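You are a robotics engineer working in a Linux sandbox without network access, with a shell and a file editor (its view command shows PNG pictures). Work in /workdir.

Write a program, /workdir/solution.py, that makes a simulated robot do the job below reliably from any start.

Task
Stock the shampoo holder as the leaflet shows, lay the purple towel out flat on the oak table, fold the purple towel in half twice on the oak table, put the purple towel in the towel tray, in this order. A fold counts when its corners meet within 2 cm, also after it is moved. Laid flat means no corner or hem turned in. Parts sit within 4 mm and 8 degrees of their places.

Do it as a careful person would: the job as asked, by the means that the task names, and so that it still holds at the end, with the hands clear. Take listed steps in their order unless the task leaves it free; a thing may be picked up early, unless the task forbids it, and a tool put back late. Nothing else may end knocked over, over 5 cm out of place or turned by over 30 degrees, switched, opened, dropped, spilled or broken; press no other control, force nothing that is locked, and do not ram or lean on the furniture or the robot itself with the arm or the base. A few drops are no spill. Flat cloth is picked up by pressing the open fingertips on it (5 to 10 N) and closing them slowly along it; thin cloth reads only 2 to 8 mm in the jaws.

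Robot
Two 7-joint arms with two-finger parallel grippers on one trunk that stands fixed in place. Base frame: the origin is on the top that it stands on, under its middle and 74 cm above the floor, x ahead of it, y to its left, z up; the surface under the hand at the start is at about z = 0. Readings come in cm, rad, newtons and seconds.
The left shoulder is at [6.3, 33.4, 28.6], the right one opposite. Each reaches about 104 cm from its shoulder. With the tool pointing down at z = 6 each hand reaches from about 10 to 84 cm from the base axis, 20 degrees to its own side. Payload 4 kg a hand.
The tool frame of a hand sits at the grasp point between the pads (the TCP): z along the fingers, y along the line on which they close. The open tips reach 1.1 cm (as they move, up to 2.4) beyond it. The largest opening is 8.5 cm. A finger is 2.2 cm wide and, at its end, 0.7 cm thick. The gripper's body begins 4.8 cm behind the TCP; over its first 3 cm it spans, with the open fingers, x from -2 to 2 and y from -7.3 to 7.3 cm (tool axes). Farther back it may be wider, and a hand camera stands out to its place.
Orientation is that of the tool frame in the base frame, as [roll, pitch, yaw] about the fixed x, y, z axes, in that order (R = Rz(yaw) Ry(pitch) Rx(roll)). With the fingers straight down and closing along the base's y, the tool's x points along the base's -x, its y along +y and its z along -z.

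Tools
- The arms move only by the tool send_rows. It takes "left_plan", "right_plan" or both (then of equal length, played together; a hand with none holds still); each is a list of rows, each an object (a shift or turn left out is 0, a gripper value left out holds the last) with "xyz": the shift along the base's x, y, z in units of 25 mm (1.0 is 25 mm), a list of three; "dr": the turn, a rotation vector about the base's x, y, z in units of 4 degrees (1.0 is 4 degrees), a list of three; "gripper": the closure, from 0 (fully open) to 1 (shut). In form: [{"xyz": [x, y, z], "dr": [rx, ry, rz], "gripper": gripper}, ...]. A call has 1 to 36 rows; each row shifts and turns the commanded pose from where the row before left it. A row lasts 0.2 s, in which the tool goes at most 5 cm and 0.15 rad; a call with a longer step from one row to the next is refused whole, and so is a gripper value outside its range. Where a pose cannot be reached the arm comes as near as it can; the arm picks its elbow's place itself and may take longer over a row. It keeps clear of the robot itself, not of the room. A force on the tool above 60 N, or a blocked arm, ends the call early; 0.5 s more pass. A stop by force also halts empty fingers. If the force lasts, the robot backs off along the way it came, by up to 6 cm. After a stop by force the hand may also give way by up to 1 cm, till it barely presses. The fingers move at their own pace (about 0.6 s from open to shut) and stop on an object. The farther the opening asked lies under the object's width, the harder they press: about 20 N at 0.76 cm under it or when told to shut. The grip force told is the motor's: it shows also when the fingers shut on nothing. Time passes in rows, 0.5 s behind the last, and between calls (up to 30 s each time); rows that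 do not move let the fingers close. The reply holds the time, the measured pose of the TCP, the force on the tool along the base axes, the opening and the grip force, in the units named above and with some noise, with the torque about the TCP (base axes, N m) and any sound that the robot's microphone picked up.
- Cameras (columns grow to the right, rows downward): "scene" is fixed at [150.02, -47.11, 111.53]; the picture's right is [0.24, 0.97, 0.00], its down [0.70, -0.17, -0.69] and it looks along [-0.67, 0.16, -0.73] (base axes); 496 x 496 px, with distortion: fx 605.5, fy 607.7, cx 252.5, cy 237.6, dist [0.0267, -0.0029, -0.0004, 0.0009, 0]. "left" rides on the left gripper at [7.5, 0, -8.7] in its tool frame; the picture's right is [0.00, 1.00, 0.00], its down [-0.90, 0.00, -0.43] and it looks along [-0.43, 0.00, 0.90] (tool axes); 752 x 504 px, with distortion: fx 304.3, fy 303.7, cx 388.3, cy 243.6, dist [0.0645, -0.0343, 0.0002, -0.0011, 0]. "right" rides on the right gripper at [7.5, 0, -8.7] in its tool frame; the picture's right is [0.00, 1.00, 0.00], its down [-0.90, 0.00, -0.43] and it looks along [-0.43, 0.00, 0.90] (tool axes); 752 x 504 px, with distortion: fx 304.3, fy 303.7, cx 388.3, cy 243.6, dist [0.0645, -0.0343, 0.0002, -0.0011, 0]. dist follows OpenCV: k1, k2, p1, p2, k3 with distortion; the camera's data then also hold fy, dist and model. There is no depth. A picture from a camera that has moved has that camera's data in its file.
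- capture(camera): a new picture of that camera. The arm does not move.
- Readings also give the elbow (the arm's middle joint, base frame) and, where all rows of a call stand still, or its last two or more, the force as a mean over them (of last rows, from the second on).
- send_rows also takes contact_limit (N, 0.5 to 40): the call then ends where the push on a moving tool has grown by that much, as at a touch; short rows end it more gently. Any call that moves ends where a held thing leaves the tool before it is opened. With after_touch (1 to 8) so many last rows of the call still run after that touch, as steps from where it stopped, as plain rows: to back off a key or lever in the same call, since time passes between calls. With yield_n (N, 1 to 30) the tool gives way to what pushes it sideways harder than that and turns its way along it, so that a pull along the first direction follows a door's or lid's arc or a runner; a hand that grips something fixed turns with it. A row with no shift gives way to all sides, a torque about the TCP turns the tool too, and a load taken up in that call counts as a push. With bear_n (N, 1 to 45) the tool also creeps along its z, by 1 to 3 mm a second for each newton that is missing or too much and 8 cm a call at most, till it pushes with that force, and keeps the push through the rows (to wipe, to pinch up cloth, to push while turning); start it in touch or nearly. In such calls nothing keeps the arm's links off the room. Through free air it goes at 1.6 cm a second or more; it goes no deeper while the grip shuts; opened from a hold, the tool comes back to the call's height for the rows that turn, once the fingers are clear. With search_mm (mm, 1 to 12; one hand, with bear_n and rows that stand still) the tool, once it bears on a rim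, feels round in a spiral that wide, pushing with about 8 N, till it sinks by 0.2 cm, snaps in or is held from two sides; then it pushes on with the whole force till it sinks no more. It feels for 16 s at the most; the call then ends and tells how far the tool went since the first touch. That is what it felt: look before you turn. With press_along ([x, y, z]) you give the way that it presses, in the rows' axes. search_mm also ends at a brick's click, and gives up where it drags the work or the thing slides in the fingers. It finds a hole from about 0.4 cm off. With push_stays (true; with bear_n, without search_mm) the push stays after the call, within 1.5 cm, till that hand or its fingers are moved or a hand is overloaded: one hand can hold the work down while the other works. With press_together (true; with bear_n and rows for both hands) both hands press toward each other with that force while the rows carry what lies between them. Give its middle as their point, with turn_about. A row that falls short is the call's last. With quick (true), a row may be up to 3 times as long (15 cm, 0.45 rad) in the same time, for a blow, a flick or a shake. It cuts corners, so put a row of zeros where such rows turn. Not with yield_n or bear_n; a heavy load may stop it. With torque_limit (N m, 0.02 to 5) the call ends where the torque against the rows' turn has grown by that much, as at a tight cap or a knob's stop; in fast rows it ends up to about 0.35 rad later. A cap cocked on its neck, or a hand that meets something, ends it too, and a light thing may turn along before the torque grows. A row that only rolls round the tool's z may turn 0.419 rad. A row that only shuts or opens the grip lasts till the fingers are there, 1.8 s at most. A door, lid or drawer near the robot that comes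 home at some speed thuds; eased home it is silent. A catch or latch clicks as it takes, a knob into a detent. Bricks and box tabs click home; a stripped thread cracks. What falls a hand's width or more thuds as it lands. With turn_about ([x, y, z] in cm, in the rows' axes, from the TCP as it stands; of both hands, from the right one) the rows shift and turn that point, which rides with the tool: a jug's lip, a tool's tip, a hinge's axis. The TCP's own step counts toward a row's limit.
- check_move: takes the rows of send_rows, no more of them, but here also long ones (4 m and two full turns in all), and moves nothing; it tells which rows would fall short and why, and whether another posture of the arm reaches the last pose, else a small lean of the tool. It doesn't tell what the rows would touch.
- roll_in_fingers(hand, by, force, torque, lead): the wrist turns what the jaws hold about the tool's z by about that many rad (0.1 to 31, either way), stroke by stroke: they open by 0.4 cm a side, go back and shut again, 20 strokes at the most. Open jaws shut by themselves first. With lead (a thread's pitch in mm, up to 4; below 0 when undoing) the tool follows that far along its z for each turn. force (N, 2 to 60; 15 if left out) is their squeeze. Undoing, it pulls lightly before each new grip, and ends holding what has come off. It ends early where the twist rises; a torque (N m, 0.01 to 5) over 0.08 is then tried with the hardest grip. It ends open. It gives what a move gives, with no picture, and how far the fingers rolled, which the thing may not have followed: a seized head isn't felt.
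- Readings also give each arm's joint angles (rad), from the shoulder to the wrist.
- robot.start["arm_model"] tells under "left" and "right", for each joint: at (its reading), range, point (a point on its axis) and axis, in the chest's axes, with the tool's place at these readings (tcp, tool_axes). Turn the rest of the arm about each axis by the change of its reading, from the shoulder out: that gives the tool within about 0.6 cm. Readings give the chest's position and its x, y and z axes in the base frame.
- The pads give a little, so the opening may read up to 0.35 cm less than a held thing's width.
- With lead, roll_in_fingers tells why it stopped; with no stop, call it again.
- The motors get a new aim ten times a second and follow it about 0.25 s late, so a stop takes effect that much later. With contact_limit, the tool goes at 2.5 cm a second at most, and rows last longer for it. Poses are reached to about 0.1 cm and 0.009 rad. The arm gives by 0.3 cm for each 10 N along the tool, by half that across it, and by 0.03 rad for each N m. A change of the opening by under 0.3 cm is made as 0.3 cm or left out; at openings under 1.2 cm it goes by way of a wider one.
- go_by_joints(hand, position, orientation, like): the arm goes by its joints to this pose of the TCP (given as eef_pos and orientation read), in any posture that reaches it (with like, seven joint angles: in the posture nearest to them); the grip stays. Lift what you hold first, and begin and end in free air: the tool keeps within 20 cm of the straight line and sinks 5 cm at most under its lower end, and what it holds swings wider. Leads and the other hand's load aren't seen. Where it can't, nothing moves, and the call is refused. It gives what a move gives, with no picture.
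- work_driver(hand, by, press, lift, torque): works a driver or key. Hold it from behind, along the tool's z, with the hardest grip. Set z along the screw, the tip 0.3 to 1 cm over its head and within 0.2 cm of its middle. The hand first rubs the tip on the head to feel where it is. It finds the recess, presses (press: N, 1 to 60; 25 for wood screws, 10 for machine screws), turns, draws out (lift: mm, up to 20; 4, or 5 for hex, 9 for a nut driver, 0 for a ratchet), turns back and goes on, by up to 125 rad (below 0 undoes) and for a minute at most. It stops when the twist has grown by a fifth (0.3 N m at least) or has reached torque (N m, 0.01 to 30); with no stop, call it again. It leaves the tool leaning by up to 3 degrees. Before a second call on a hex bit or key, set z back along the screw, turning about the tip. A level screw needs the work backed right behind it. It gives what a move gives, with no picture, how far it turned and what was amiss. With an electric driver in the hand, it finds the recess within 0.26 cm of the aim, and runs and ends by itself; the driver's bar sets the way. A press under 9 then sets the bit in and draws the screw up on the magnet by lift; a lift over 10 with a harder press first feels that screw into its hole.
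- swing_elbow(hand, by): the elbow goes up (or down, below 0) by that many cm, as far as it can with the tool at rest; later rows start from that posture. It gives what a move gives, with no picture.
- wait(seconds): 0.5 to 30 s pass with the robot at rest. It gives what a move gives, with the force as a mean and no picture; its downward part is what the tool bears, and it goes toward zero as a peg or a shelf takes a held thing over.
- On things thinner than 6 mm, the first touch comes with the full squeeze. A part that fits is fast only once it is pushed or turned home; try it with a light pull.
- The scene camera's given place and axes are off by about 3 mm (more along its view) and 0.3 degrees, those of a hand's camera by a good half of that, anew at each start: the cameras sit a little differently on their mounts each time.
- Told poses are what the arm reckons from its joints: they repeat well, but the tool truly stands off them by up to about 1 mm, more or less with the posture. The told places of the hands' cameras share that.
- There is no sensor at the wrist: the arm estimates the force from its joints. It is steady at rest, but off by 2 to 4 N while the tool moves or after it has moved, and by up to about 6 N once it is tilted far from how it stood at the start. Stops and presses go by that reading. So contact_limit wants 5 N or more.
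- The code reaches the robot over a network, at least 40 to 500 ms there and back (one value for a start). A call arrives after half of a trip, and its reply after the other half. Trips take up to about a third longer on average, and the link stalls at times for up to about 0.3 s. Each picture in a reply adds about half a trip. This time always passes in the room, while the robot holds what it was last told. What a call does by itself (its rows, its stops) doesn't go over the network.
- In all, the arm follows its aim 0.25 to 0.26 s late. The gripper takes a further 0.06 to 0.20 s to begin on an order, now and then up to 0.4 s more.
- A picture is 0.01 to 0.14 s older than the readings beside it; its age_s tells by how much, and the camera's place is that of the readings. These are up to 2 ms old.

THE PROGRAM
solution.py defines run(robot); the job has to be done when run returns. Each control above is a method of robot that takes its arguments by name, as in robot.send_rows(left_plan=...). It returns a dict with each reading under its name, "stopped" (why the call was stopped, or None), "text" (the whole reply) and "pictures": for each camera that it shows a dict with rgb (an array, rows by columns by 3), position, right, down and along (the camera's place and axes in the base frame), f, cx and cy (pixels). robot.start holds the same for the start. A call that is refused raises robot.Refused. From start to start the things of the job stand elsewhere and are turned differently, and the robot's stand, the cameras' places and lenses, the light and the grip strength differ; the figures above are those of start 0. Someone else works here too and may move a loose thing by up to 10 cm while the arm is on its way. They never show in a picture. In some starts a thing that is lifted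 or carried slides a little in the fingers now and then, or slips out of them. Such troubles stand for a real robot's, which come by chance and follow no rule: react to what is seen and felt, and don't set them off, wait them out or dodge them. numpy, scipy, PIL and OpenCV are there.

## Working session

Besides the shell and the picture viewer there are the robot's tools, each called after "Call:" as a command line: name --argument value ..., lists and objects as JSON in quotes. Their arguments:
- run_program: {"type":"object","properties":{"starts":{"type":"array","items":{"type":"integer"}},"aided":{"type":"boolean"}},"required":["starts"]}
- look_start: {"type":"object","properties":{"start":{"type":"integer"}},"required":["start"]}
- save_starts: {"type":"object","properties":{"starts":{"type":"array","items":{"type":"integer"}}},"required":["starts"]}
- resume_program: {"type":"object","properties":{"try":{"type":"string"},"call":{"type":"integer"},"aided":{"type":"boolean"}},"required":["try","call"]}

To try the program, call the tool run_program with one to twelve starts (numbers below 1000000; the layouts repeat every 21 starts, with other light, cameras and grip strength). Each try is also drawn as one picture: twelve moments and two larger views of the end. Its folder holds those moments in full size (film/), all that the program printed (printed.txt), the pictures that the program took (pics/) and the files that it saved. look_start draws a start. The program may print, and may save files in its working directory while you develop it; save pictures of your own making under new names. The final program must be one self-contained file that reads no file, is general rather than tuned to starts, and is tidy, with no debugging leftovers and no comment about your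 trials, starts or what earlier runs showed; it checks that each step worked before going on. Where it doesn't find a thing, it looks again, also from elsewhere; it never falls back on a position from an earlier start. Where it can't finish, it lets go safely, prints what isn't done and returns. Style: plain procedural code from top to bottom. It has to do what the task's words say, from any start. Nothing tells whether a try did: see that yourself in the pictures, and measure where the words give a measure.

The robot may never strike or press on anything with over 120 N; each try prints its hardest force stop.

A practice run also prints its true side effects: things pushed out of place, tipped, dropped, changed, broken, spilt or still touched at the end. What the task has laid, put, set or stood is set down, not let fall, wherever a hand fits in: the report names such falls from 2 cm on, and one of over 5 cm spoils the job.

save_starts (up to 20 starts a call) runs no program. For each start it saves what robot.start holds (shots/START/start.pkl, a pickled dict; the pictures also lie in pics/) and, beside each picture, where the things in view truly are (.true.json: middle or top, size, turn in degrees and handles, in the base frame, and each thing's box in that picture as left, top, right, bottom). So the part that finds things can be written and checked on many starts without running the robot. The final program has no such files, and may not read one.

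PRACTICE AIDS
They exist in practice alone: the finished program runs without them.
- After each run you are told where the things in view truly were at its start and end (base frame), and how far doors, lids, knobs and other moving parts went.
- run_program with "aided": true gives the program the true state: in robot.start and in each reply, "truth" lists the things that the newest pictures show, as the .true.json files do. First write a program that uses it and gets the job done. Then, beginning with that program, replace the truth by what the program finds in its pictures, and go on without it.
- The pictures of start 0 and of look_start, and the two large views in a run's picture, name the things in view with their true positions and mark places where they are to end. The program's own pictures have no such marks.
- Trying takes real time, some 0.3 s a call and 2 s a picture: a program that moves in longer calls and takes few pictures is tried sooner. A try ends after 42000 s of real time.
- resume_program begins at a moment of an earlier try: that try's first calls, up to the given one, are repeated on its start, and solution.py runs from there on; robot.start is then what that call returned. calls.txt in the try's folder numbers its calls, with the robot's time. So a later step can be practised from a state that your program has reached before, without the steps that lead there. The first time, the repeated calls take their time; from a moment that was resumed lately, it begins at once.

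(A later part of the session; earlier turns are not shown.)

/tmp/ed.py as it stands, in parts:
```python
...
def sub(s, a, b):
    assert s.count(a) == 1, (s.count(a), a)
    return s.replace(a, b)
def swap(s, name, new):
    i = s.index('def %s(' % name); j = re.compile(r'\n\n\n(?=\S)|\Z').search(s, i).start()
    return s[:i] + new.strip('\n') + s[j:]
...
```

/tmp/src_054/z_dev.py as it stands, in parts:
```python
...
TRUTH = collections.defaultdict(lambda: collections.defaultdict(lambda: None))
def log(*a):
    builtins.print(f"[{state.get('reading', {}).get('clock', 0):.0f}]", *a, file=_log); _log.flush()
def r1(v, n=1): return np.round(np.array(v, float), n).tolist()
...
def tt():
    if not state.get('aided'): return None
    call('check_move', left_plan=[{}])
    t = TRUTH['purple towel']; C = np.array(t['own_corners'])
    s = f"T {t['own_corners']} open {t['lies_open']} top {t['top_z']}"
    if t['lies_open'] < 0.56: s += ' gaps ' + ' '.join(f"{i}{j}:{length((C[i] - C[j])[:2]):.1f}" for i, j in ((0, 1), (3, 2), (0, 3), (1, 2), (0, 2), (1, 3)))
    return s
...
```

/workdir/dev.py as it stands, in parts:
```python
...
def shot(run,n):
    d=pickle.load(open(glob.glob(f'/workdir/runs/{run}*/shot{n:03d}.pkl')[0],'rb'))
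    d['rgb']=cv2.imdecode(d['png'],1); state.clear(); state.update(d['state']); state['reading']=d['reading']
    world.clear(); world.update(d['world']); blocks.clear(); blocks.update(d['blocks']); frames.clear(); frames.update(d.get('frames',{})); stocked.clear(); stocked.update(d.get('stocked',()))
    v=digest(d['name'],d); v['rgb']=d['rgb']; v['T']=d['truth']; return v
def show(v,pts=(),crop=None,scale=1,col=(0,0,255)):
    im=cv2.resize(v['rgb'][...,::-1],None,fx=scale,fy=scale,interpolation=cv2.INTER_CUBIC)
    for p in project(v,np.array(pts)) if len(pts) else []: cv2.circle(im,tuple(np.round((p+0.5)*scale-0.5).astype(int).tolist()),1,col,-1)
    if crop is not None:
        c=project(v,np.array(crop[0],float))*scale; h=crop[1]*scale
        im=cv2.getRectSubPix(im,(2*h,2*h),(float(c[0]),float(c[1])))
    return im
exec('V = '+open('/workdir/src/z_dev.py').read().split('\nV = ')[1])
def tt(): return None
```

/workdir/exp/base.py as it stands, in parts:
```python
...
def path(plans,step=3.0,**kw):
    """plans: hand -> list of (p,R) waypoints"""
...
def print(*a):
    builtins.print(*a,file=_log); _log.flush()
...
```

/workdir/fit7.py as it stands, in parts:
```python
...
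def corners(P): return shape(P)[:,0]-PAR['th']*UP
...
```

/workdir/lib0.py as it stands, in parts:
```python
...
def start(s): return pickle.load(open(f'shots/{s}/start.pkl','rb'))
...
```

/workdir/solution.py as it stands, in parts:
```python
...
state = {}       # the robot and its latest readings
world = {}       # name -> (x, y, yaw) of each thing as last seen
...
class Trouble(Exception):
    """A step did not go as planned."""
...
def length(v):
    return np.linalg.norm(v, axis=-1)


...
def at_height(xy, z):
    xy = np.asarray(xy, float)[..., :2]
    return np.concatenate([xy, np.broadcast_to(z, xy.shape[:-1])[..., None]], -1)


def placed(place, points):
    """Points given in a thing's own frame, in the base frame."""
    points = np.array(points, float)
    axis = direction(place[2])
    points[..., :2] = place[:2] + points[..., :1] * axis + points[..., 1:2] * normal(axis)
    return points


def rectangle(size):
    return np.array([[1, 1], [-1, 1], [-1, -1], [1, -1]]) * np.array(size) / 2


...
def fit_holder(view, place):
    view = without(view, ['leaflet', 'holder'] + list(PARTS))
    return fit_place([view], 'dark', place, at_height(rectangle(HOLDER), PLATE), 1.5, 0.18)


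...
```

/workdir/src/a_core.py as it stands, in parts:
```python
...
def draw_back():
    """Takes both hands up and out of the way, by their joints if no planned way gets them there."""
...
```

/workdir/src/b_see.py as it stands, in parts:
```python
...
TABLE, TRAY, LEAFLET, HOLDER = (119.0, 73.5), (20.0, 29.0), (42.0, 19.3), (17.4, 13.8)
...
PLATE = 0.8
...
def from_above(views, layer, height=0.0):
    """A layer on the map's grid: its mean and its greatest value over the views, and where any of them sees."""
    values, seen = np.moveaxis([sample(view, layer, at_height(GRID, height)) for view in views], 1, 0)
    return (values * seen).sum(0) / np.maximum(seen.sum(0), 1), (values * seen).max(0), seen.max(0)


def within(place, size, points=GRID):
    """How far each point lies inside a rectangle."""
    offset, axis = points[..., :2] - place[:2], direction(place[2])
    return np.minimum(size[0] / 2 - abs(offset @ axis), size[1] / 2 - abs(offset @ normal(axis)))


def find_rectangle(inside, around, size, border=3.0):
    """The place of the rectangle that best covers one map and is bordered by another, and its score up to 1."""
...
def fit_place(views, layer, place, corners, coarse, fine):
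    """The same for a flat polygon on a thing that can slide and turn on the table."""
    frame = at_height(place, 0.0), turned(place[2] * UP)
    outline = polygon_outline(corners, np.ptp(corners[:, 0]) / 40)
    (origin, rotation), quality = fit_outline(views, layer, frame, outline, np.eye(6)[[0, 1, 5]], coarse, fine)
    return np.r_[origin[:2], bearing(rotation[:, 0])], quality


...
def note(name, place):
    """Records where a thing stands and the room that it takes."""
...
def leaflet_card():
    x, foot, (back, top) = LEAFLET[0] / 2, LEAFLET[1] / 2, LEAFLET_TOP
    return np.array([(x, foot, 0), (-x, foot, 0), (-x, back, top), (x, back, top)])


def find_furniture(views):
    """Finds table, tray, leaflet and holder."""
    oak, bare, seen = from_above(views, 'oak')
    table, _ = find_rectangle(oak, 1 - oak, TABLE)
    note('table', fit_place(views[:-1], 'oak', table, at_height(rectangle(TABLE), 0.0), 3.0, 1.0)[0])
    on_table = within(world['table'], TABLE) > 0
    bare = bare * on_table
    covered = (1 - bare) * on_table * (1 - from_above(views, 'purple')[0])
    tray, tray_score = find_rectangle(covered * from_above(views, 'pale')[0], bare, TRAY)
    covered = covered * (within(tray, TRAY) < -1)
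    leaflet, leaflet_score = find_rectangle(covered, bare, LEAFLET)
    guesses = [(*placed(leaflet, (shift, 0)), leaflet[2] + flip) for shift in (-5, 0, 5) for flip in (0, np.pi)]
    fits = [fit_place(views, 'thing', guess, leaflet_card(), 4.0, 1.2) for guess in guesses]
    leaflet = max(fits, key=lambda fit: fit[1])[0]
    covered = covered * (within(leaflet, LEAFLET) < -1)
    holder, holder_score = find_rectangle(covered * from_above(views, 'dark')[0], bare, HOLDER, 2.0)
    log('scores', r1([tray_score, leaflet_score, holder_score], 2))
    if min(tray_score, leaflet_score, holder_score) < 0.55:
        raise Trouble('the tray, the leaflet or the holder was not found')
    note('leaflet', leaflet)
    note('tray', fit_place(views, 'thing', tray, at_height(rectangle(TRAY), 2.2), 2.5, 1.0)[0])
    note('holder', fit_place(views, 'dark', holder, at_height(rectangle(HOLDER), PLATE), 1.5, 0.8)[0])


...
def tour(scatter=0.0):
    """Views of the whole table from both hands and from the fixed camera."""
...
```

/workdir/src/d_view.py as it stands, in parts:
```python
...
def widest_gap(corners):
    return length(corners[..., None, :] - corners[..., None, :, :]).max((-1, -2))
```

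```bash
cd /workdir && cat src/d_view.py src/e_fold.py src/z_dev.py
```

```text
# ---------------------------------------------------------------- measuring how the corners meet
# A folded towel's "ways" are the unit vectors toward its open end and its open side.

# Near the open corner each of the four layers is a slab. It may be shifted, sloped, skewed and bent by usual amounts.
SLAB = np.array([(u, v, z) for z in (0.24, -0.24) for u, v in ((0, 0), (0, -2.2), (0, -9), (-9, -9), (-9, 0), (-2.2, 0))])
SLAB_EDGES = np.array([(0, 1, 7, 6), (1, 2, 8, 7), (0, 5, 11, 6), (5, 4, 10, 11)])
SLAB_TERMS = np.c_[np.ones(12), -SLAB[:, :2] / 2.2, np.maximum(-SLAB[:, :2] / 2.2 - 1, 0)]
SLAB_CHANGES = np.array([amount * np.outer(SLAB_TERMS[:, term], np.eye(3)[axis]) for amount, term, axis in
                         ((1.2, 0, 0), (1.2, 0, 1), (0.35, 0, 2), (0.3, 1, 2), (0.3, 2, 2), (0.1, 1, 1), (0.1, 2, 0),
                          (0.15, 3, 2), (0.15, 4, 2))])
STACK = SLAB + np.outer(np.arange(4) * 0.6 - 0.85, UP)[:, None]
PATCH = 62
AIMS = np.array([tool(heading, tilt, roll) for heading in HEADINGS for tilt in np.arange(-1.0, 0.7, 0.2) for roll in (-0.4, 0, 0.4)])
LENS = np.array([(0, 1, 0), (-0.9, 0, -0.43), (-0.43, 0, 0.9)])


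def own_ways(ways):
    """The towel's axes as last seen, pointing like the given ones."""
    axes = direction(world['towel'][2] + np.arange(4) * np.pi / 2)
    return axes[np.argmax(ways @ axes.T, 1)]


def corner_of(outline, ways):
    """Where the rim lines that face these two ways meet."""
    centre, reach = world['towel'][:2], ((outline - world['towel'][:2]) @ ways.T).max(0)
    rims = [rim_point(outline, centre + (reach[1 - k] - 4) * ways[1 - k], ways[k]) for k in (0, 1)]
    return centre + ((rims - centre) * ways).sum(1) @ ways


def look_from(eye, target):
    """A view of a point from a given place, by whichever hand gets there."""
    x, y, z = (((target - eye) @ AIMS) @ LENS.T).T
    rotations = AIMS[(abs(x) < 0.8 * z) & (y > -0.5 * z) & (y < 0)]
    positions, scores = eye - rotations @ CAMERA, []
    for hand in HANDS:
        gap = np.minimum(slack(hand, positions, rotations), clearance(hand, (positions, rotations), OPEN, alone=True) - 1.5)
        gap = np.minimum(gap, positions[:, 2] - 5)
        twist = abs(posture(hand, positions, rotations)[4] - posture(hand, *pose(hand))[4])
        effort = 0.5 * twist + rotations[:, 2, 2] + 0.05 * length(positions - pose(hand)[0])
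        scores.append(np.where(gap > 0, 2 * np.minimum(gap, 1.5) - effort, -np.inf))
    if not np.isfinite(scores).any():
        raise Trouble('no viewpoint is within reach')
    side, best = np.unravel_index(np.argmax(scores), np.shape(scores))
    park(HANDS[1 - side])
    travel(HANDS[side], (positions[best], rotations[best]), OPEN)
    log('   view', tt())
    return look(HANDS[side])


def corner_patch(view, origin, axes):
    """A view's square round the open corner, as maps (edges across rows, edges across columns, weight, cloth),
    and the matrix that projects into it from the corner's own axes."""
    view = dict(view, usable=view['usable'].copy())
    for x, y, yaw, half_x, half_y, _, top in blocks['tray']:
        if length(view['position'][:2] - (x, y)) < length(view['position'][:2] - origin[:2]) + 12 and length(origin[:2] - (x, y)) < 16:
            rim = placed(np.array([x, y, yaw]), rectangle((2 * half_x + 0.3, 2 * half_y + 0.3)))
            blank_out(view, np.vstack([at_height(rim, 0.0), at_height(rim, top + 0.1)]))
    centre = np.round(project(view, origin))
    rgb, usable, purple = [cv2.getRectSubPix(view[layer].astype(np.float32), (2 * PATCH + 1,) * 2, tuple(centre.tolist()))
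                           for layer in ('rgb', 'usable', 'purple')]
    weight = usable * np.clip((PATCH - 2 - np.hypot(*np.mgrid[-PATCH:PATCH + 1, -PATCH:PATCH + 1])) / 35, 0, 1)
    maps = []
    for axis, line in enumerate(((11, 1), (1, 11))):
        step = length(np.diff(np.log(rgb + 6), axis=axis, append=0))
        step -= ndimage.median_filter(step, line)
        crest = step >= ndimage.maximum_filter1d(step, 3, axis=axis)
        maps.append(weight * crest * cv2.dilate(purple, np.ones((5, 5))) * np.tanh(np.maximum(step - 0.01, 0) / 0.08))
    cloth = np.minimum(usable * (2 * purple - 1), weight * (2 * purple - 1))
    probes = np.array(list(itertools.product((-4, -1, 2), (-4, -1, 2), (-2, 0, 2), (1,))), float)
    points = origin + probes[:, :3] @ axes
    depths = (points - view['position']) @ view['axes'][2:].T
    pixels = np.c_[project(view, points) - centre + PATCH, np.ones(len(points))]
    return np.array(maps + [weight, cloth], np.float32), np.linalg.lstsq(probes, pixels * depths, rcond=None)[0]


def slabs(guess):
    """A guess has a row of changes for each layer, then two rows for small shifts of the pictures."""
    return STACK + np.tensordot(guess[:4], SLAB_CHANGES, 1)


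def draw_slabs(guess, matrices):
    """The slabs' faces, numbered, as each view would show them; the views lie one below the other."""
    points = slabs(guess).reshape(-1, 3) @ matrices[:, :3] + matrices[:, 3:]
    pixels = points[..., :2] / points[..., 2:] + 0.7 * guess[4:, :len(matrices)].T[:, None]
    pixels = np.round(16 * pixels).astype(np.int32).reshape(len(matrices), 4, -1, 2)
    images = np.zeros((len(matrices), 2 * PATCH + 1, 2 * PATCH + 1), np.uint8)
    for image, outlines, edges in zip(images, pixels, pixels[:, :, SLAB_EDGES].copy()):
        for layer in range(4):
            for k, face in enumerate([*edges[layer], outlines[layer, :6]]):
                cv2.fillConvexPoly(image, face, 3 * layer + k // 2 + 1, shift=4)
    return np.concatenate(images)


def slab_judge(patches, bands):
    """A score for guesses: it gains by each seen edge that a drawn one lies near, and loses by drawn ones that are not seen."""
    *edges, weight, cloth = np.concatenate([maps for maps, _ in patches], 1)
    matrices = np.array([matrix for _, matrix in patches])
    kernels = [[np.ones(np.roll((band, 1), axis), np.uint8) for band in bands] for axis in (0, 1)]
    unseen = [np.maximum(weight - sum(cv2.dilate(edge, kernel) for kernel in own), 0) for edge, own in zip(edges, kernels)]
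    crests = [(np.flatnonzero(edge), edge[edge > 0]) for edge in edges]

    def score(guess):
        faces = draw_slabs(guess, matrices)
        total = 0.12 * np.vdot(cloth, faces > 0)
        for axis, (cells, strengths) in enumerate(crests):
            drawn = (faces != np.roll(faces, -1, axis)).view(np.uint8)
            total += sum(cv2.dilate(drawn, kernel).ravel()[cells] for kernel in kernels[axis]) @ strengths / 2
            total -= 0.25 * np.vdot(unseen[axis], drawn)
        overlap = np.maximum(0.45 - np.diff(slabs(guess)[:, 0, 2]), 0).sum()
        return total - len(patches) * ((guess ** 2).sum() + 100 * overlap)
    return score


def anneal(guess, score, heat, stride, steps=300):
    best = score(guess)
    for step in range(steps):
        trial, count = guess.copy(), guess.shape[1]
        trial[step % 5 + (step % 10 == 9)] += (random.normal(0, stride, count) * np.exp(random.uniform(-3, 0))
                                               * (random.random(count) < 0.35))
        value = score(trial)
        if value > best - heat * (1 - step / steps) * random.exponential():
            guess, best = trial, value
    return best, guess


def fit_slabs(patches):
    """The guess that fits best: several are annealed side by side, and take over single layers from each other."""
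    loose, close = slab_judge(patches, (3, 7)), slab_judge(patches, (1, 3))
    pool = []
    for _ in range(12):
        guess = np.zeros((6, len(SLAB_CHANGES)))
        guess[:4, :2] = random.normal(0, 0.8, (4, 2)) - np.outer((0, 0, 0, 0.5), (1, 0))
        pool.append(anneal(anneal(guess, loose, 3.0, 1.5)[1], close, 1.5, 1.0))
    for turn in range(72):
        index, layer = random.integers(len(pool)), turn % 4
        guess, trials = pool[index][1], []
        for source, row in [pair for _, donor in pool for pair in enumerate(donor[:4])]:
            if length(row[:2] - guess[layer, :2]) > 0.25:
                trials.append(guess.copy())
                trials[-1][layer] = row if source == layer else np.r_[row[:2], guess[layer, 2], row[3:]]
        guess = max(trials, key=lambda trial: loose(trial) + random.normal(0, 8), default=guess)
        pool[index] = max(pool[index], anneal(guess, close, 1.5, 1.0), key=lambda fit: fit[0])
        pool.sort(key=lambda fit: -fit[0])
        if turn % 24 == 23:
            pool[-4:] = pool[:4]
    return max((anneal(guess, close, 0.5, 0.4, 600) for _, guess in pool[:3]), key=lambda fit: fit[0])


def measure_corners(corner, ways):
    """Where the four corners lie along the towel's ways, from the lowest layer up, seen from above and from low angles."""
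    in_tray = within(world['tray'], TRAY, corner) > 0
    origin, axes = at_height(corner - (1.2, 0.6) @ ways, 1.2 + 0.45 * in_tray), np.vstack([at_height(ways, 0.0), UP])
    patches, shots = [], []
    for azimuth, elevation in ((0.8, 1.55), (0.8, 1.05), (0.0, 0.5 + 0.15 * in_tray), (0.8, 0.55), (1.57, 0.45)):
        for rise in (0.0, 0.2):
            with suppress(Trouble):
                eye = origin + 18.5 * (at_height(np.cos(elevation + rise) * direction(azimuth), np.sin(elevation + rise)) @ axes)
                patches.append(corner_patch(look_from(eye, origin), origin, axes))
                shots.append(state['shots'])
                break
    if len(patches) < 2:
        raise Trouble("the towel's corners were not seen")
    score, guess = fit_slabs(patches)
    corners = slabs(guess)[:, 0, :2]
    log_corners(origin, axes, shots, corners, score)
    return corners


def widest_gap(corners):
    return length(corners[..., None, :] - corners[..., None, :, :]).max((-1, -2))


# ---------------------------------------------------------------- folding it and putting it away

RUMPLED, FLAT, HALVED, QUARTERED, IN_TRAY = range(5)
FOLDED = np.array([22.0, 13.2])
HANGING = np.array([(0, 0, 2.4, drop, radius) for drop, radius in ((3, 6.0), (7, 6.5), (11, 5.5))])


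def fold_options(edge, inward, goal, style, apex, rise):
    """The two ways round in which a hand can take an edge and bring it over to a point in an arc."""
    start, angles = held_point(edge, inward, style), np.linspace(0, np.pi, 9)[1:]
    shares = (1 - np.cos(angles)) / 4 + angles / (2 * np.pi)
    tips = start + shares[:, None] * (at_height(goal, rise) - start) + apex * np.sin(angles)[:, None] * UP
    return [((edge, inward, heading, style), tips, [heading] * len(tips), 0.0)
            for heading in bearing(inward) + np.array([1, -1]) * np.pi / 2]


def plan_first_fold(corners):
    """Brings one long edge over onto the other, with a hand at each end; also gives the ways to the open end and side."""
    plans = []
    for first, second, third, fourth in (corners, np.roll(corners, 2, 0)):
        along, onto = unit(second - first), unit(third - fourth)
        ends = ((first + INSET * along, fourth + INSET * onto), (second - INSET * along, third - INSET * onto))
        after, way = min((min(plan_second_fold(*pair, normal(onto))[0], 100), way) for pair, way in (((fourth, third), 1), ((third, fourth), -1)))
        offset = V['shear'] * way * onto - V['short1'] * normal(onto)
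        cost, grips, routes = plan_hands({hand: fold_options(edge, normal(along), goal + offset, NIP, 9.0, 1.15)
                                          for hand, (edge, goal) in zip(hands_for(first, second), ends)})
        plans.append((cost + 0.5 * after, grips, routes, np.array([way * onto, normal(onto)])))
    return cheapest(plans)


def plan_second_fold(corner, goal, side):
    """Brings one end over onto the other, given their open corners, such that the result can be carried to the tray."""
    inward = unit(goal - corner)
    edge, onto = corner - V['v2'] * side, goal - (V['v2'] - V['side2']) * side - V['short2'] * inward
    cost, grips, routes = cheapest(plan_hands({hand: fold_options(edge, inward, onto, WIDE_NIP, 15.0, 2.1)}) for hand in HANDS)
    return cost + min(plan_carry(goal, np.array([inward, side]))[0], 200), grips, routes


def plan_carry(corner, ways):
    """Pinches a ridge beside the open corner, so that all layers are held there, and trails the towel along the tray."""
    edge, tray, plans = corner - V['v3'] * ways[1], world['tray'], []
    start = held_point(edge, -ways[0], RIDGE)[:2]
    for along in (direction(tray[2] + np.pi / 2), direction(tray[2] - np.pi / 2)):
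        swing = bearing(along) - bearing(ways[0])
        laid = ways @ turned(swing * UP)[:2, :2].T
        tips = [at_height(start + shift @ ways, z) for *shift, z in ((-1, 0, 5), (-5, -1.5, 13), (-8, -2.5, 22))]
        tips += [at_height(tray[:2] + np.add(shift, V['at']) @ laid, z) for *shift, z in V['lay']]
        options = [((edge, -ways[0], heading, RIDGE), tips, [heading] * 3 + [heading + swing] * len(V['lay']), 0.0)
                   for heading in bearing(ways[0]) + np.array([1, -1]) * np.pi / 2]
        cost, grips, routes = cheapest(plan_hands({hand: options}) for hand in HANDS)
        plans.append((cost + min(plan_tug(tray[:2] + (V['at'][0] - 14, 0.5) @ laid, along)[0], 100), grips, routes, laid))
    return cheapest(plans)


def plan_tug(edge, inward):
    """Draws the folded end back along the tray, which pulls the ridge out of all layers."""
    start = held_point(edge, inward, TUG)[:2]
    tips = [at_height(start - shift * inward, 1.3) for shift in (1.0, (start - world['tray'][:2]) @ inward + V['pull'])]
    options = [((edge, inward, heading, TUG), tips, [heading] * 2, 0.0) for heading in bearing(inward) + np.array([1, -1]) * np.pi / 2]
    return cheapest(plan_hands({hand: options}) for hand in HANDS)


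def touch(tips, line, width, step=1.0):
    """Takes the fingertips, set apart along a line, through some points with the hand as upright as it can be."""
    rotations = (turned((bearing(line) + np.array([[1], [-1]]) * np.pi / 2) * UP)[:, None] @ LEANED).reshape(-1, 3, 3)
    positions = at_tip(np.array(tips)[:, None], rotations, width)
    leaning = np.tile(length(LEANS) + 30 * LEANS[:, 1] ** 2, 2)
    gaps = np.array([room(hand, (positions, rotations), width).min(0) for hand in HANDS])
    side, best = np.unravel_index(np.argmin(0.3 * tightness(gaps) + leaning), gaps.shape)
    hand, poses = HANDS[side], [(position, rotations[best]) for position in positions[:, best]]
    log('touch', hand, r1(LEANS[best % len(LEANS)]), r1(gaps[side, best]))
    if gaps[side, best] < -0.3:
        raise Trouble('the towel cannot be reached where it lies')
    park(other(hand))
    travel(hand, poses[0], width)
    if not move({hand: poses[1:]}, step):
        move({hand: [(pose(hand)[0] + 5 * UP, poses[0][1])]})
        raise Trouble('the hand met something')


def make_fold(grips, routes, width):
    """Lifts an edge, checks that no layer of it stays behind, and lays it over."""
    take_towel(grips, routes)
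    carry_towel({hand: poses[1:3] for hand, poses in routes.items()})
    for hand, (edge, inward, _, _) in grips.items():
        strip = edge + np.array([across * inward + along * normal(inward) for across in (0.7, 1.2, 1.7) for along in (-1, 0, 1)])
        purple, seen = sample(look(hand), 'purple', at_height(strip, 0.4))
        log('   left behind', r1((purple * seen).mean(), 2), r1(seen.mean(), 2), opening(hand), tt())
        if (purple * seen).mean() > 0.5:
            carry_towel({hand: [poses[1], (poses[0][0] + 0.8 * UP, poses[0][1])] for hand, poses in routes.items()})
            release_towel(list(grips), width)
            raise Trouble('a layer was left behind')
    carry_towel({hand: poses[3:] for hand, poses in routes.items()})
    release_towel(list(grips), width)


def fold_once(outline):
    cost, grips, routes, state['ways'] = plan_first_fold(flat_corners(outline))
    log('plan F1', r1(cost))
    make_fold(grips, routes, 5.5)


def fold_again(outline):
    ways = state['ways']
    cost, grips, routes = plan_second_fold(corner_of(outline, ways * [[-1], [1]]), corner_of(outline, ways), ways[1])
    log('plan F2', r1(cost))
    make_fold(grips, routes, 6.5)
    note_towel(world['towel'] + np.r_[TOWEL[0] / 4 * ways[0], 0], FOLDED)


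def locate_tray():
    """Notes where the tray stands now, looking the whole table over if it is not near to where it was."""
    for _ in range(3):
        headings = world['tray'][2] + np.array([0, 0.2, -0.2]) + np.array([[0], [np.pi]])
        view = look_down(hand_near(world['tray']), world['tray'], 43, headings=headings.ravel(), tilts=(-0.17, -0.3, 0.0))
        place, quality = fit_place([view], 'thing', world['tray'], at_height(rectangle(TRAY), 2.2), 3.0, 0.6)
        log('tray', r1(world['tray'], 2), r1(place, 2), r1(quality, 2), tr('towel tray'))
        if quality > 0.6:
            return note('tray', place)
        note('tray', find_tray(tour(0.15))[0])


def carry_to_tray(outline):
    """Lays the towel along the tray with its open end over the rim, where the ridge can fall open without folding in."""
    cost, grips, routes, ways = plan_carry(corner_of(outline, state['ways']), state['ways'])
    log('plan carry', r1(cost), r1(ways, 2))
    take_towel(grips, routes)
    (hand, poses), = routes.items()
    carry_towel({hand: poses[1:4]}, 1.5)
    travel(hand, poses[4], load=HANGING, ignore=['towel'], step=2.5)
    carry_towel({hand: poses[5:8]}, 1.2)
    carry_towel({hand: poses[8:]}, 0.6)
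    release_towel([hand], OPEN)
    state['ways'] = ways
    note_towel(np.r_[world['tray'][:2] + 7 * ways[0], bearing(ways[0])], FOLDED)


def tug_into_tray(outline):
    along = direction(world['tray'][2] + np.pi / 2)
    along *= np.sign(along @ state['ways'][0])
    cost, grips, routes = plan_tug(rim_point(outline, world['towel'][:2], -along), along)
    log('plan tug', r1(cost))
    take_towel(grips, routes)
    carry_towel({hand: poses[1:] for hand, poses in routes.items()}, 0.8)
    release_towel(list(grips), 6.0)
    note_towel(np.r_[world['tray'][:2], bearing(along)], FOLDED)


def stroke_top(corner, corners):
    """Slides the upper layers with two fingertips so that the corners come as close as they can; tells whether that helps."""
    shifts = np.stack(np.meshgrid(np.arange(-3, 3.1, 0.1), np.arange(-2, 2.1, 0.1)), -1).reshape(-1, 2)
    results = corners + shifts[:, None] * np.outer((0, 0.3, 0.8, 0.95), (1.0, 0.75))
    best = np.argmin(widest_gap(results) + 0.15 * length(shifts))
    log('STROKE', r1(shifts[best]), r1([widest_gap(corners), widest_gap(results[best])], 2))
    if widest_gap(results[best]) > widest_gap(corners) - 0.15:
        return False
    ways = state['ways']
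    start, shift = corner - (6.0, 6.0) @ ways, shifts[best] @ ways
    touch([at_height(start + share * shift, z) for share, z in ((0, 8), (0, 2.1), (1, 2.1), (1, 8))], ways[1], 5.0, 0.6)
    return True


def folded_size(outline):
    """The length along two lines near the sides, and the width along two lines near the ends."""
    place, size = box_of(outline)
    sizes = []
    for way, offset in ((direction(place[2]), size[1] / 2 - 2.5), (normal(direction(place[2])), size[0] / 2 - 2.5)):
        origins = [place[:2] + side * offset * normal(way) for side in (1, -1)]
        sizes.append([length(rim_point(outline, origin, way) - rim_point(outline, origin, -way)) for origin in origins])
    return np.array(sizes)


def stage_of(outline, before):
    """How far the towel has come, from its outline and the stage at which it last was."""
    sizes = folded_size(outline)
    log('sizes', r1(sizes, 2), r1(area(outline) / box_of(outline)[1].prod(), 3), 'tray', r1(within(world['tray'], TRAY, outline).min(), 2))
    if before >= QUARTERED and within(world['tray'], TRAY, world['towel']) > 2 and (abs(sizes.T - FOLDED) < (6.0, 4.0)).all():
        return IN_TRAY
    if before >= HALVED and (abs(sizes.T - FOLDED) < (2.5, 2.0)).all():
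        return QUARTERED
    if before in (FLAT, HALVED) and (abs(sizes.T - (TOWEL[0], FOLDED[1])) < (2.5, 1.5)).all():
        return HALVED
    return RUMPLED if flat_corners(outline) is None else FLAT


def finish_in_tray(outline, tries):
    """One step toward a towel that lies wholly in the tray with its corners met; tells whether it already does."""
    if within(world['tray'], TRAY, outline).min() < 0.3 and tries['tugs'] < 3:
        tries['tugs'] += 1
        tug_into_tray(outline)
        return False
    corner = corner_of(outline, state['ways'])
    corners = measure_corners(corner, state['ways'])
    tries['strokes'] += 1
    if widest_gap(corners) > 1.5 and tries['strokes'] < 5 and stroke_top(corner, corners):
        return False
    if widest_gap(corners) > 1.95 or within(world['tray'], TRAY, outline).min() < 0:
        raise Spoiled('the corners do not meet in the tray')
    return True


def put_towel_away():
    """Lays the towel flat, folds it twice and puts it in the tray, going by what each look shows."""
    choose_spread()
    stage, tries, state['lays'] = RUMPLED, Counter(), []
    for _ in range(V['rounds']):
        try:
            outline = observe_towel((0.4, 0.9, 1.4, 1.9, 1.9)[stage])
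            before, stage = stage, stage_of(outline, stage)
            log('STAGE', stage)
            tries = tries if stage == before else Counter()
            tries['rounds'] += 1
            if stage >= HALVED:
                state['ways'], state['lays'] = own_ways(state['ways']), [world['towel'][None, :2]] * 3
            if stage == RUMPLED or (stage < IN_TRAY and tries['rounds'] > 4):
                stage = RUMPLED
                open_further(outline, min(0.12 * max(tries['rounds'] - 3, 0), 0.5))
            elif stage == FLAT:
                fold_once(outline)
            elif stage == HALVED:
                fold_again(outline)
            elif stage == QUARTERED:
                if widest_gap(measure_corners(corner_of(outline, state['ways']), state['ways'])) > V['table']:
                    raise Spoiled('the corners do not meet')
                locate_tray()
                carry_to_tray(outline)
            elif finish_in_tray(outline, tries):
                return
        except Trouble as trouble:
            log('TROUBLE', trouble)
            stage = RUMPLED if isinstance(trouble, Spoiled) else stage
            with suppress(Trouble):
                set_towel_down()
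            draw_back()
    raise Trouble('the towel would not go as planned')


# ---- development hooks
import builtins, pickle, time, traceback
_log = open('log.txt', 'a')
import collections
TRUTH = collections.defaultdict(lambda: collections.defaultdict(lambda: None))
def log(*a):
    builtins.print(f"[{state.get('reading', {}).get('clock', 0):.0f}]", *a, file=_log); _log.flush()
def r1(v, n=1): return np.round(np.array(v, float), n).tolist()
_call = call
def call(control, **arguments):
    r = _call(control, **arguments)
    state['calls'] = state.get('calls', 0) + 1
    for t in r.get('truth') or []: TRUTH[t['name']] = t
    if control != 'check_move':
        for l in r['text'].split('\n'):
            k = l.split(':')[0]
            if not (k in ('clock', 'chest position', 'chest axes', 'taken', 'stops so far', 'hardest press of base, trunk or arm so far') or k.split('_', 1)[-1] in ('eef_pos', 'orientation', 'force', 'torque', 'width', 'finger_force', 'joint angles', 'elbow', 'mean force') or 'joints allow' in k or control == 'capture'):
                log('   >', state['calls'], l[:200])
    return r
TN = {'shampoo bottle': 'small shampoo bottle', 'rinse bottle': 'small rinse bottle', 'tonic bottle': 'scalp tonic bottle', 'mask tub': 'small mask tub', 'scalp brush': 'scalp brush'}
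def tr(name):
    t = TRUTH.get(TN.get(name, name), {})
    return [t.get('centre')] + [(k, v) for k, v in t.items() if k not in ('name', 'centre', 'box', 'size', 'yaw')]
def true_seat(name):
    t = TRUTH.get('shampoo holder')
    return state.get('aided') and r1(placed(np.array([*t['centre'][:2], np.radians(t['yaw'])]), PARTS[name]['seat']), 2)
_digest = digest
def digest(camera, picture):
    v = _digest(camera, picture)
    state['shots'] = n = state.get('shots', 0) + 1
    keep = {k: picture[k] for k in picture if k != 'rgb'}
    pickle.dump(dict(keep, name=camera, png=cv2.imencode('.png', np.asarray(picture['rgb']))[1], truth={k: dict(v) for k, v in TRUTH.items()}, world=dict(world), blocks=dict(blocks), frames=dict(frames), stocked=set(stocked),
                     state={k: x for k, x in state.items() if k not in ('robot', 'reading')},
                     reading={k: x for k, x in state['reading'].items() if k not in ('pictures', 'truth')}), open(f'shot{n:03d}.pkl', 'wb'))
    log('   shot', n, camera, 'call', state.get('calls'))
    return v
def rel(hand, name):
    if not state.get('aided'): return None
    call('check_move', left_plan=[{}])
    P, R = pose(hand)
    return r1((np.array(TRUTH[TN[name]]['centre']) - P) @ R, 2), tr(name)
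import collections
def tt():
    if not state.get('aided'): return None
    call('check_move', left_plan=[{}])
    t = TRUTH['purple towel']; C = np.array(t['own_corners'])
    s = f"T {t['own_corners']} open {t['lies_open']} top {t['top_z']}"
    if t['lies_open'] < 0.56: s += ' gaps ' + ' '.join(f"{i}{j}:{length((C[i] - C[j])[:2]):.1f}" for i, j in ((0, 1), (3, 2), (0, 3), (1, 2), (0, 2), (1, 3)))
    return s
V = dict(shear=0.9, short1=3.0, short2=5.1, v2=5.6, side2=0.45, v3=3.2, pull=7.7, at=(15.0, 2.6), rounds=13,
         lay=((-16, -5, 22), (-15, -4.8, 15), (-5, -1.8, 9), (-1, -0.4, 6.5), (1.0, 0.3, 6.0), (0, 0, 4.6)))
```

```bash
cd /workdir && cat /tmp/ed.py && cat exp/q0.py exp/q1.py exp/s3.py && cat t_h.py && cat res.py
```

```text
import re
def sub(s, a, b):
    assert s.count(a) == 1, (s.count(a), a)
    return s.replace(a, b)
def swap(s, name, new):
    i = s.index('def %s(' % name); j = re.compile(r'\n\n\n(?=\S)|\Z').search(s, i).start()
    return s[:i] + new.strip('\n') + s[j:]
def cut(s, name):
    i = s.index('def %s(' % name); m = re.compile(r'\n\n\n(?=\S)|\Z').search(s, i)
    return s[:i] + s[m.end():], s[i:m.start()]
import json
def corners_now():
    tt(); return np.array(TRUTH['purple towel']['own_corners'])
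def offsets():
    C = corners_now()[state['lay']]; return np.c_[(C[:, :2] - C[0, :2]) @ state['ways'].T, C[:, 2]], C
def report(tag):
    D, C = offsets(); f = lambda x: ' '.join(f'{a:5.1f}' for a in x)
    log(f"REP {tag:7} {length(D[:, None, :2] - D[:, :2]).max():.1f} u {f(D[1:, 0])}  v {f(D[1:, 1])}  z {f(D[:, 2])} top {TRUTH['purple towel']['top_z']} open {TRUTH['purple towel']['lies_open']} at {f(state['ways'] @ (C[0, :2] - world['tray'][:2]))} w {min(opening(h) for h in HANDS)}")
def snap(tag, cams):
    for c in cams:
        im = np.asarray(call('capture', camera=c)['pictures'][c]['rgb'])[..., ::-1].copy(); state['snaps'] = n = state.get('snaps', 0) + 1
        cv2.imwrite(f'f{n:02d}_{c[0]}_{tag}.png', im)
    report(tag)
def carry(outline):
    cost, grips, routes, laid = plan_carry(corner_of(outline, state['ways']), state['ways']); log('carry plan', r1(cost))
    if grips is None: raise Trouble('no carry')
    h = list(grips)[0]; R = routes[h]; take_towel(grips, routes); carry_towel({h: R[1:4]}, 1.5)
    travel(h, R[4], load=HANGING, ignore=['towel'], step=2.5); carry_towel({h: R[5:8]}, 1.2); carry_towel({h: R[8:]}, 0.6); state['ways'] = laid; report('down')
    release_towel([h], 8.5); note_towel(np.r_[world['tray'][:2] + (V['at'][0] - 7) * laid[0], bearing(laid[0])], TOWEL / 2); snap('free', ['scene']); return h
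def tug(outline):
    laid = state['ways']; edge = rim_point(outline, world['towel'][:2], -laid[0]); log('spine', r1(laid @ (edge - world['tray'][:2])))
    cost, grips, routes = plan_tug(edge, laid[0])
    if grips is None: raise Trouble('no tug')
    h = list(grips)[0]; take_towel(grips, routes); carry_towel({h: routes[h][1:]}, 0.8); release_towel([h], 6.0); report('tugged')
    note_towel(np.r_[world['tray'][:2], bearing(laid[0])], TOWEL / 2)
def pats(corner, low=2.2):
    W = state['ways']; tips = [at_height(corner - (u, 6.2) @ W, z) for u in (19.5, 16.5, 14, 11.5, 9, 6.5, 4) for z in (6.5, low, 6.5)]
    touch([tips[0] + 2 * UP] + tips, W[1], 7.0, 1.5); report('pats')
def jog(corner, k, by):
    W = state['ways']; p = corner - 2.6 * W[1 - k]
    touch([at_height(p + (s + 1.1) * W[k], z) for s, z in ((0.7, 8), (0.7, 0.6), (-by, 0.6), (0.7, 0.6), (0.7, 8))], W[1 - k], 1.5, 0.7); report('jog' + 'uv'[k])
def drag(corner, shift, u=6.0, low=2.1):
    W = state['ways']; p = corner - (u, 5.0) @ W; shift = np.array(shift)
    touch([at_height(p + s * shift @ W, z) for s, z in ((0, 8), (0, low), (1, low), (1, 8))], W[1], 4.0, 0.6); log('drag by', r1(shift, 2)); report('drag')
def corner_now(outline=None):
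    D, C = offsets(); W = state['ways']; return C[0, :2] + D[:, :2].max(0) @ W
def centre(gain=1.2, **o):
    D, C = offsets(); e = D[:2, :2].mean(0) - D[2:, :2].mean(0); drag(corner_now(), np.clip(gain * e, -3, 3), **o)
def begin(robot):
    restore(robot); outline = observe_towel(1.4); C = corners_now(); state['lay'] = list(np.argsort(C[:, 2]))
    W = direction(world['towel'][2] + np.array([0, np.pi / 2])); state['ways'] = W * np.sign(W @ (C.mean(0)[:2] - world['towel'][:2]))[:, None]; report('start'); return outline
def run(robot):
    try:
        h = carry(begin(robot)); outline = observe_towel(1.9); snap('seen', [h]); tug(outline); outline = observe_towel(1.9); snap('tugged', [h]); state['ways'] = own_ways(state['ways'])
        pats(corner_now()); snap('pats', ['scene']); centre(); jog(corner_now(), 0, 1.5); jog(corner_now(), 1, 1.2); observe_towel(1.9); snap('end', [h, 'scene'])
    except Exception: log(traceback.format_exc())
INJECT = True
_play = play
def play(paths, widths=None, **options):
    import inspect
    hand = next(iter(paths))
    fr = inspect.stack()[1].frame
    if INJECT and fr.f_code.co_name == 'travel' and fr.f_locals.get('load') is not None:
        name = fr.f_locals['ignore'][0]
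        if name not in state.setdefault('dropped', set()) and rng.random() < 0.45:
            state['dropped'].add(name)
            P, R = paths[hand]; n = max(1, int(len(P) * rng.uniform(0.4, 1.15)))
            w = PARTS[name]['grip'][0]
            ws = np.where(np.arange(len(P)) >= n - 2, w + 0.8, w - 0.9)
            _play({hand: (P[:n], R[:n])}, ws[:n]); set_opening([hand], w + 0.9)
            log('INJECT drop', name, n, len(P), r1(pose(hand)[0]), rel(hand, name))
            return False
    return _play(paths, widths, **options)
def run(robot):
    global rng
    state.update(robot=robot, reading=robot.start, setbacks=0, aided=bool(robot.start.get('truth')))
    rng = np.random.default_rng(int(abs(robot.start['left_eef_pos'][0]) * 1000 + robot.start['pictures']['scene']['rgb'].sum() % 1000))
    for t in robot.start.get('truth') or []: TRUTH[t['name']] = t
    try:
        for h in HANDS: straighten(h, overhead(h, *SURVEY[0]))
        survey()
        stock_holder()
        log('DONE')
    except Exception: log(traceback.format_exc())
import dev
from dev import *
import re
cases=[]
for d in sorted(glob.glob('runs/02[3-6]*')):
    last=None; n=0
    for l in open(d+'/log.txt'):
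        if '   shot' in l: last=int(l.split()[2])
        m=re.match(r'\[\d+\] holder \[.*?\] ([\d.]+) ',l)
        if m and n<7: cases.append((d[5:],last)); n+=1
for DK in ((5,0.1),(0.5,0.15),(0.35,0.15),(0.25,0.15),(0.15,0.2)):
    dev.DK=DK; R=[]
    for r,n in cases:
        v=shot(r,n); t=v['T'].get('shampoo holder')
        if not t or not t.get('centre'): continue
        tp=np.array([*t['centre'][:2],np.radians(t['yaw'])])
        p,q=fit_holder(v,tp+(0.3,-0.3,0.02)); bad=max(fit_holder(v,tp+o)[1] for o in ((1.8,-2,1.57),(3,2,0.5)))
        R.append((q,length(p[:2]-tp[:2]),bad))
    R=np.array(R); print(DK,len(R),'q',r1(np.percentile(R[:,0],[0,3,10,50]),2),'err',r1(np.percentile(R[:,1],[50,90,100]),2),'bad',r1(np.percentile(R[:,2],[50,90,100]),2),flush=True)
# res.py RUN TIME main.py : builds solution.py with the program state of the last shot before TIME; prints the call to resume at
import sys,re,glob,pickle,base64,os
run,t=sys.argv[1],float(sys.argv[2]); d=glob.glob(f'runs/{run}*')[0]
for l in open(d+'/log.txt'):
    m=re.match(r'\[(\d+)\]\s+shot (\d+) \w+ call (\d+)',l)
    if m and int(m[1])<=t: n,c=int(m[2]),int(m[3])
s=pickle.load(open(f'{d}/shot{n:03d}.pkl','rb'))
blob=base64.b64encode(pickle.dumps({k:s[k] for k in ('state','world','blocks','frames','stocked')})).decode()
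open('/tmp/res_head.py','w').write(f'''
def restore(robot):
    import base64
    s = pickle.loads(base64.b64decode({blob!r}))
    state.update(s['state']); world.update(s['world']); blocks.update(s['blocks']); frames.update(s['frames']); stocked.update(s['stocked'])
    state.update(robot=robot, reading=robot.start, aided=True)
    call('wait', seconds=0.5)
''')
os.system('./build.sh /tmp/res_head.py '+' '.join(sys.argv[3:]))
calls=open(d+'/calls.txt').read().split('\n')
print('own count',c,'shot',n); print('\n'.join(l[:100] for l in calls if re.match(r'\s*(\d+)',l) and abs(float(re.search(r'([\d.]+) s',l)[1])-t)<2))
```

```bash
cd /workdir && cat > /tmp/e1.py <<'EOF'
import sys; sys.path.insert(0,'/tmp')
from ed import *
p='/workdir/src/b_see.py'; s=open(p).read()
s=swap(s,'find_furniture','''
def bare_and_covered(views):
    """Maps of where the table shows, and of where something other than the towel stands on it."""
    on_table = within(world['table'], TABLE) > 0
    bare = from_above(views, 'oak')[1] * on_table
    return bare, (1 - bare) * on_table * (1 - from_above(views, 'purple')[0])


def find_tray(views):
    bare, covered = bare_and_covered(views)
    tray, score = find_rectangle(covered * from_above(views, 'pale')[0], bare, TRAY)
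    log('tray score', r1(score, 2))
    if score < 0.55:
        raise Trouble('the tray was not found')
    note('tray', fit_place(views, 'thing', tray, at_height(rectangle(TRAY), 2.2), 2.5, 1.0)[0])


def find_furniture(views):
    """Finds table, tray, leaflet and holder."""
    oak = from_above(views, 'oak')[0]
    table, _ = find_rectangle(oak, 1 - oak, TABLE)
    note('table', fit_place(views[:-1], 'oak', table, at_height(rectangle(TABLE), 0.0), 3.0, 1.0)[0])
    find_tray(views)
    bare, covered = bare_and_covered(views)
    covered = covered * (within(world['tray'], TRAY) < -1)
    leaflet, leaflet_score = find_rectangle(covered, bare, LEAFLET)
    guesses = [(*placed(leaflet, (shift, 0)), leaflet[2] + flip) for shift in (-5, 0, 5) for flip in (0, np.pi)]
    fits = [fit_place(views, 'thing', guess, leaflet_card(), 4.0, 1.2) for guess in guesses]
    leaflet = max(fits, key=lambda fit: fit[1])[0]
    covered = covered * (within(leaflet, LEAFLET) < -1)
    holder, holder_score = find_rectangle(covered * from_above(views, 'dark')[0], bare, HOLDER, 2.0)
    log('scores', r1([leaflet_score, holder_score], 2))
    if min(leaflet_score, holder_score) < 0.55:
        raise Trouble('the leaflet or the holder was not found')
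    note('leaflet', leaflet)
    note('holder', fit_place(views, 'dark', holder, at_height(rectangle(HOLDER), PLATE), 1.5, 0.8)[0])
''')
open(p,'w').write(s)
p='/workdir/src/e_fold.py'; s=open(p).read()
s=sub(s,'''        if quality > 0.6:
            return note('tray', place)
        note('tray', find_tray(tour(0.15))[0])
''','''        if quality > 0.8:
            return note('tray', place)
        find_tray(tour(0.15))
''')
open(p,'w').write(s)
open('/workdir/src/e_main.py','w').write('''

# ---------------------------------------------------------------- the job

def run(robot):
    state.update(robot=robot, reading=robot.start, setbacks=0)
    steps = [(survey, 'finding the things'),
             (stock_holder, 'stocking the shampoo holder'),
             (put_towel_away, 'laying out the purple towel, folding it twice and putting it in the tray'),
             (stock_holder, 'checking that the holder is still stocked')]
    try:
        while steps:
            steps[0][0]()
            steps.pop(0)
    except Trouble as trouble:
        print(f'Stopped, since {trouble}. Not done: ' + '; '.join(words for _, words in steps))
    draw_back()
''')
p='/workdir/src/z_dev.py'; s=open(p).read()
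i=s.index('\nV = ')
s=s[:i]+'''
def log_corners(origin, axes, shots, corners, score):
    f = lambda x: ' '.join(f'{a:5.1f}' for a in x)
    s = f'EST {widest_gap(corners):.2f} u {f(corners[:, 0])} v {f(corners[:, 1])} score {score:.0f} shots {shots}'
    C = None
    if state.get('aided'):
        tt(); C = np.array(TRUTH['purple towel']['own_corners']); C = (C[np.argsort(C[:, 2])] - origin) @ axes.T
        s += f'\\n      TRU {widest_gap(C[:, :2]):.2f} u {f(C[:, 0])} v {f(C[:, 1])} z {f(C[:, 2] + origin[2])}'
    log('CORNERS', 'tray' if origin[2] > 1.4 else 'table', '\\n     ', s)
    pickle.dump(dict(origin=origin, axes=axes, shots=shots, est=corners, score=score, true=C), open(f'corners{shots[-1]:03d}.pkl', 'wb'))
_run = run
def run(robot):
    state['aided'] = bool(robot.start.get('truth'))
    for t in robot.start.get('truth') or []: TRUTH[t['name']] = t
    try: _run(robot); log('END', tt())
    except Exception: log(traceback.format_exc()); raise
V = dict(shear=1.05, short1=3.0, short2=5.1, v2=5.6, side2=0.45, v3=3.2, pull=8.8, at=(15.0, 2.6), rounds=60, table=1.85,
         lay=((-16, -5, 22), (-15, -4.8, 15), (-5, -1.8, 9), (-1, -0.4, 6.5), (1.0, 0.3, 6.0), (0, 0, 4.6)))
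'''
open(p,'w').write(s)
EOF
python3 /tmp/e1.py && ./build.sh && python3 -m pyflakes solution.py 2>/dev/null | head; cat > t_h.py <<'EOF'
import dev
from dev import *
import re
cases=[]
for d in sorted(glob.glob('runs/02[3-6]*')):
    last=None; n=0
    for l in open(d+'/log.txt'):
        if '   shot' in l: last=int(l.split()[2])
        m=re.match(r'\[\d+\] holder \[.*?\] ([\d.]+) ',l)
        if m and n<7: cases.append((d[5:],last)); n+=1
R=[]
for r,n in cases:
    v=shot(r,n); t=v['T'].get('shampoo holder')
    if not t or not t.get('centre'): continue
    tp=np.array([*t['centre'][:2],np.radians(t['yaw'])])
    p,q=fit_holder(v,tp+(0.3,-0.3,0.02)); bads=[fit_holder(v,tp+o) for o in ((1.8,-2,1.57),(3,2,0.5),(4,0,0),(0,4,0))]
    bad=max([b[1] for b in bads if length(b[0][:2]-tp[:2])>0.5]+[0])
    R.append((q,length(p[:2]-tp[:2]),bad))
    if q<0.5: print(r,n,R[-1])
R=np.array(R); print(len(R),'q',r1(np.percentile(R[:,0],[0,3,10,50]),2),'err',r1(np.percentile(R[:,1],[50,90,100]),2),'bad',r1(np.percentile(R[:,2],[50,90,99,100]),2),flush=True)
EOF
sed -i "s/v=digest(d\['name'\],d); v\['rgb'\]=d\['rgb'\]/v=digest(d['name'],d); v['raw']=d['rgb']/; s/im=cv2.resize(v\['rgb'\]/im=cv2.resize(v['raw']/" dev.py; time python3 t_h.py
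```

```text
2122 solution.py
023_start69 17 (np.float64(0.493146986036251), np.float64(0.018630867380072212), np.float64(0.08364570112723224))
023_start69 36 (np.float64(0.38107208372019746), np.float64(0.08351716552620118), np.float64(0.09129144368774217))
023_start69 45 (np.float64(0.43881123016528306), np.float64(0.039577917091637445), np.float64(0.08386302664159583))
023_start69 50 (np.float64(0.4175848902382537), np.float64(0.04647155509020921), np.float64(0.07753921113908291))
026_start82 34 (np.float64(0.48231751985224913), np.float64(0.16239980718377586), np.float64(0.3257429970705763))
146 q [0.38, 0.5, 0.61, 0.74] err [0.11, 0.19, 0.43] bad [0.26, 0.41, 0.48, 0.56]
real	0m18.080s
user	0m17.057s
sys	0m1.036s
```

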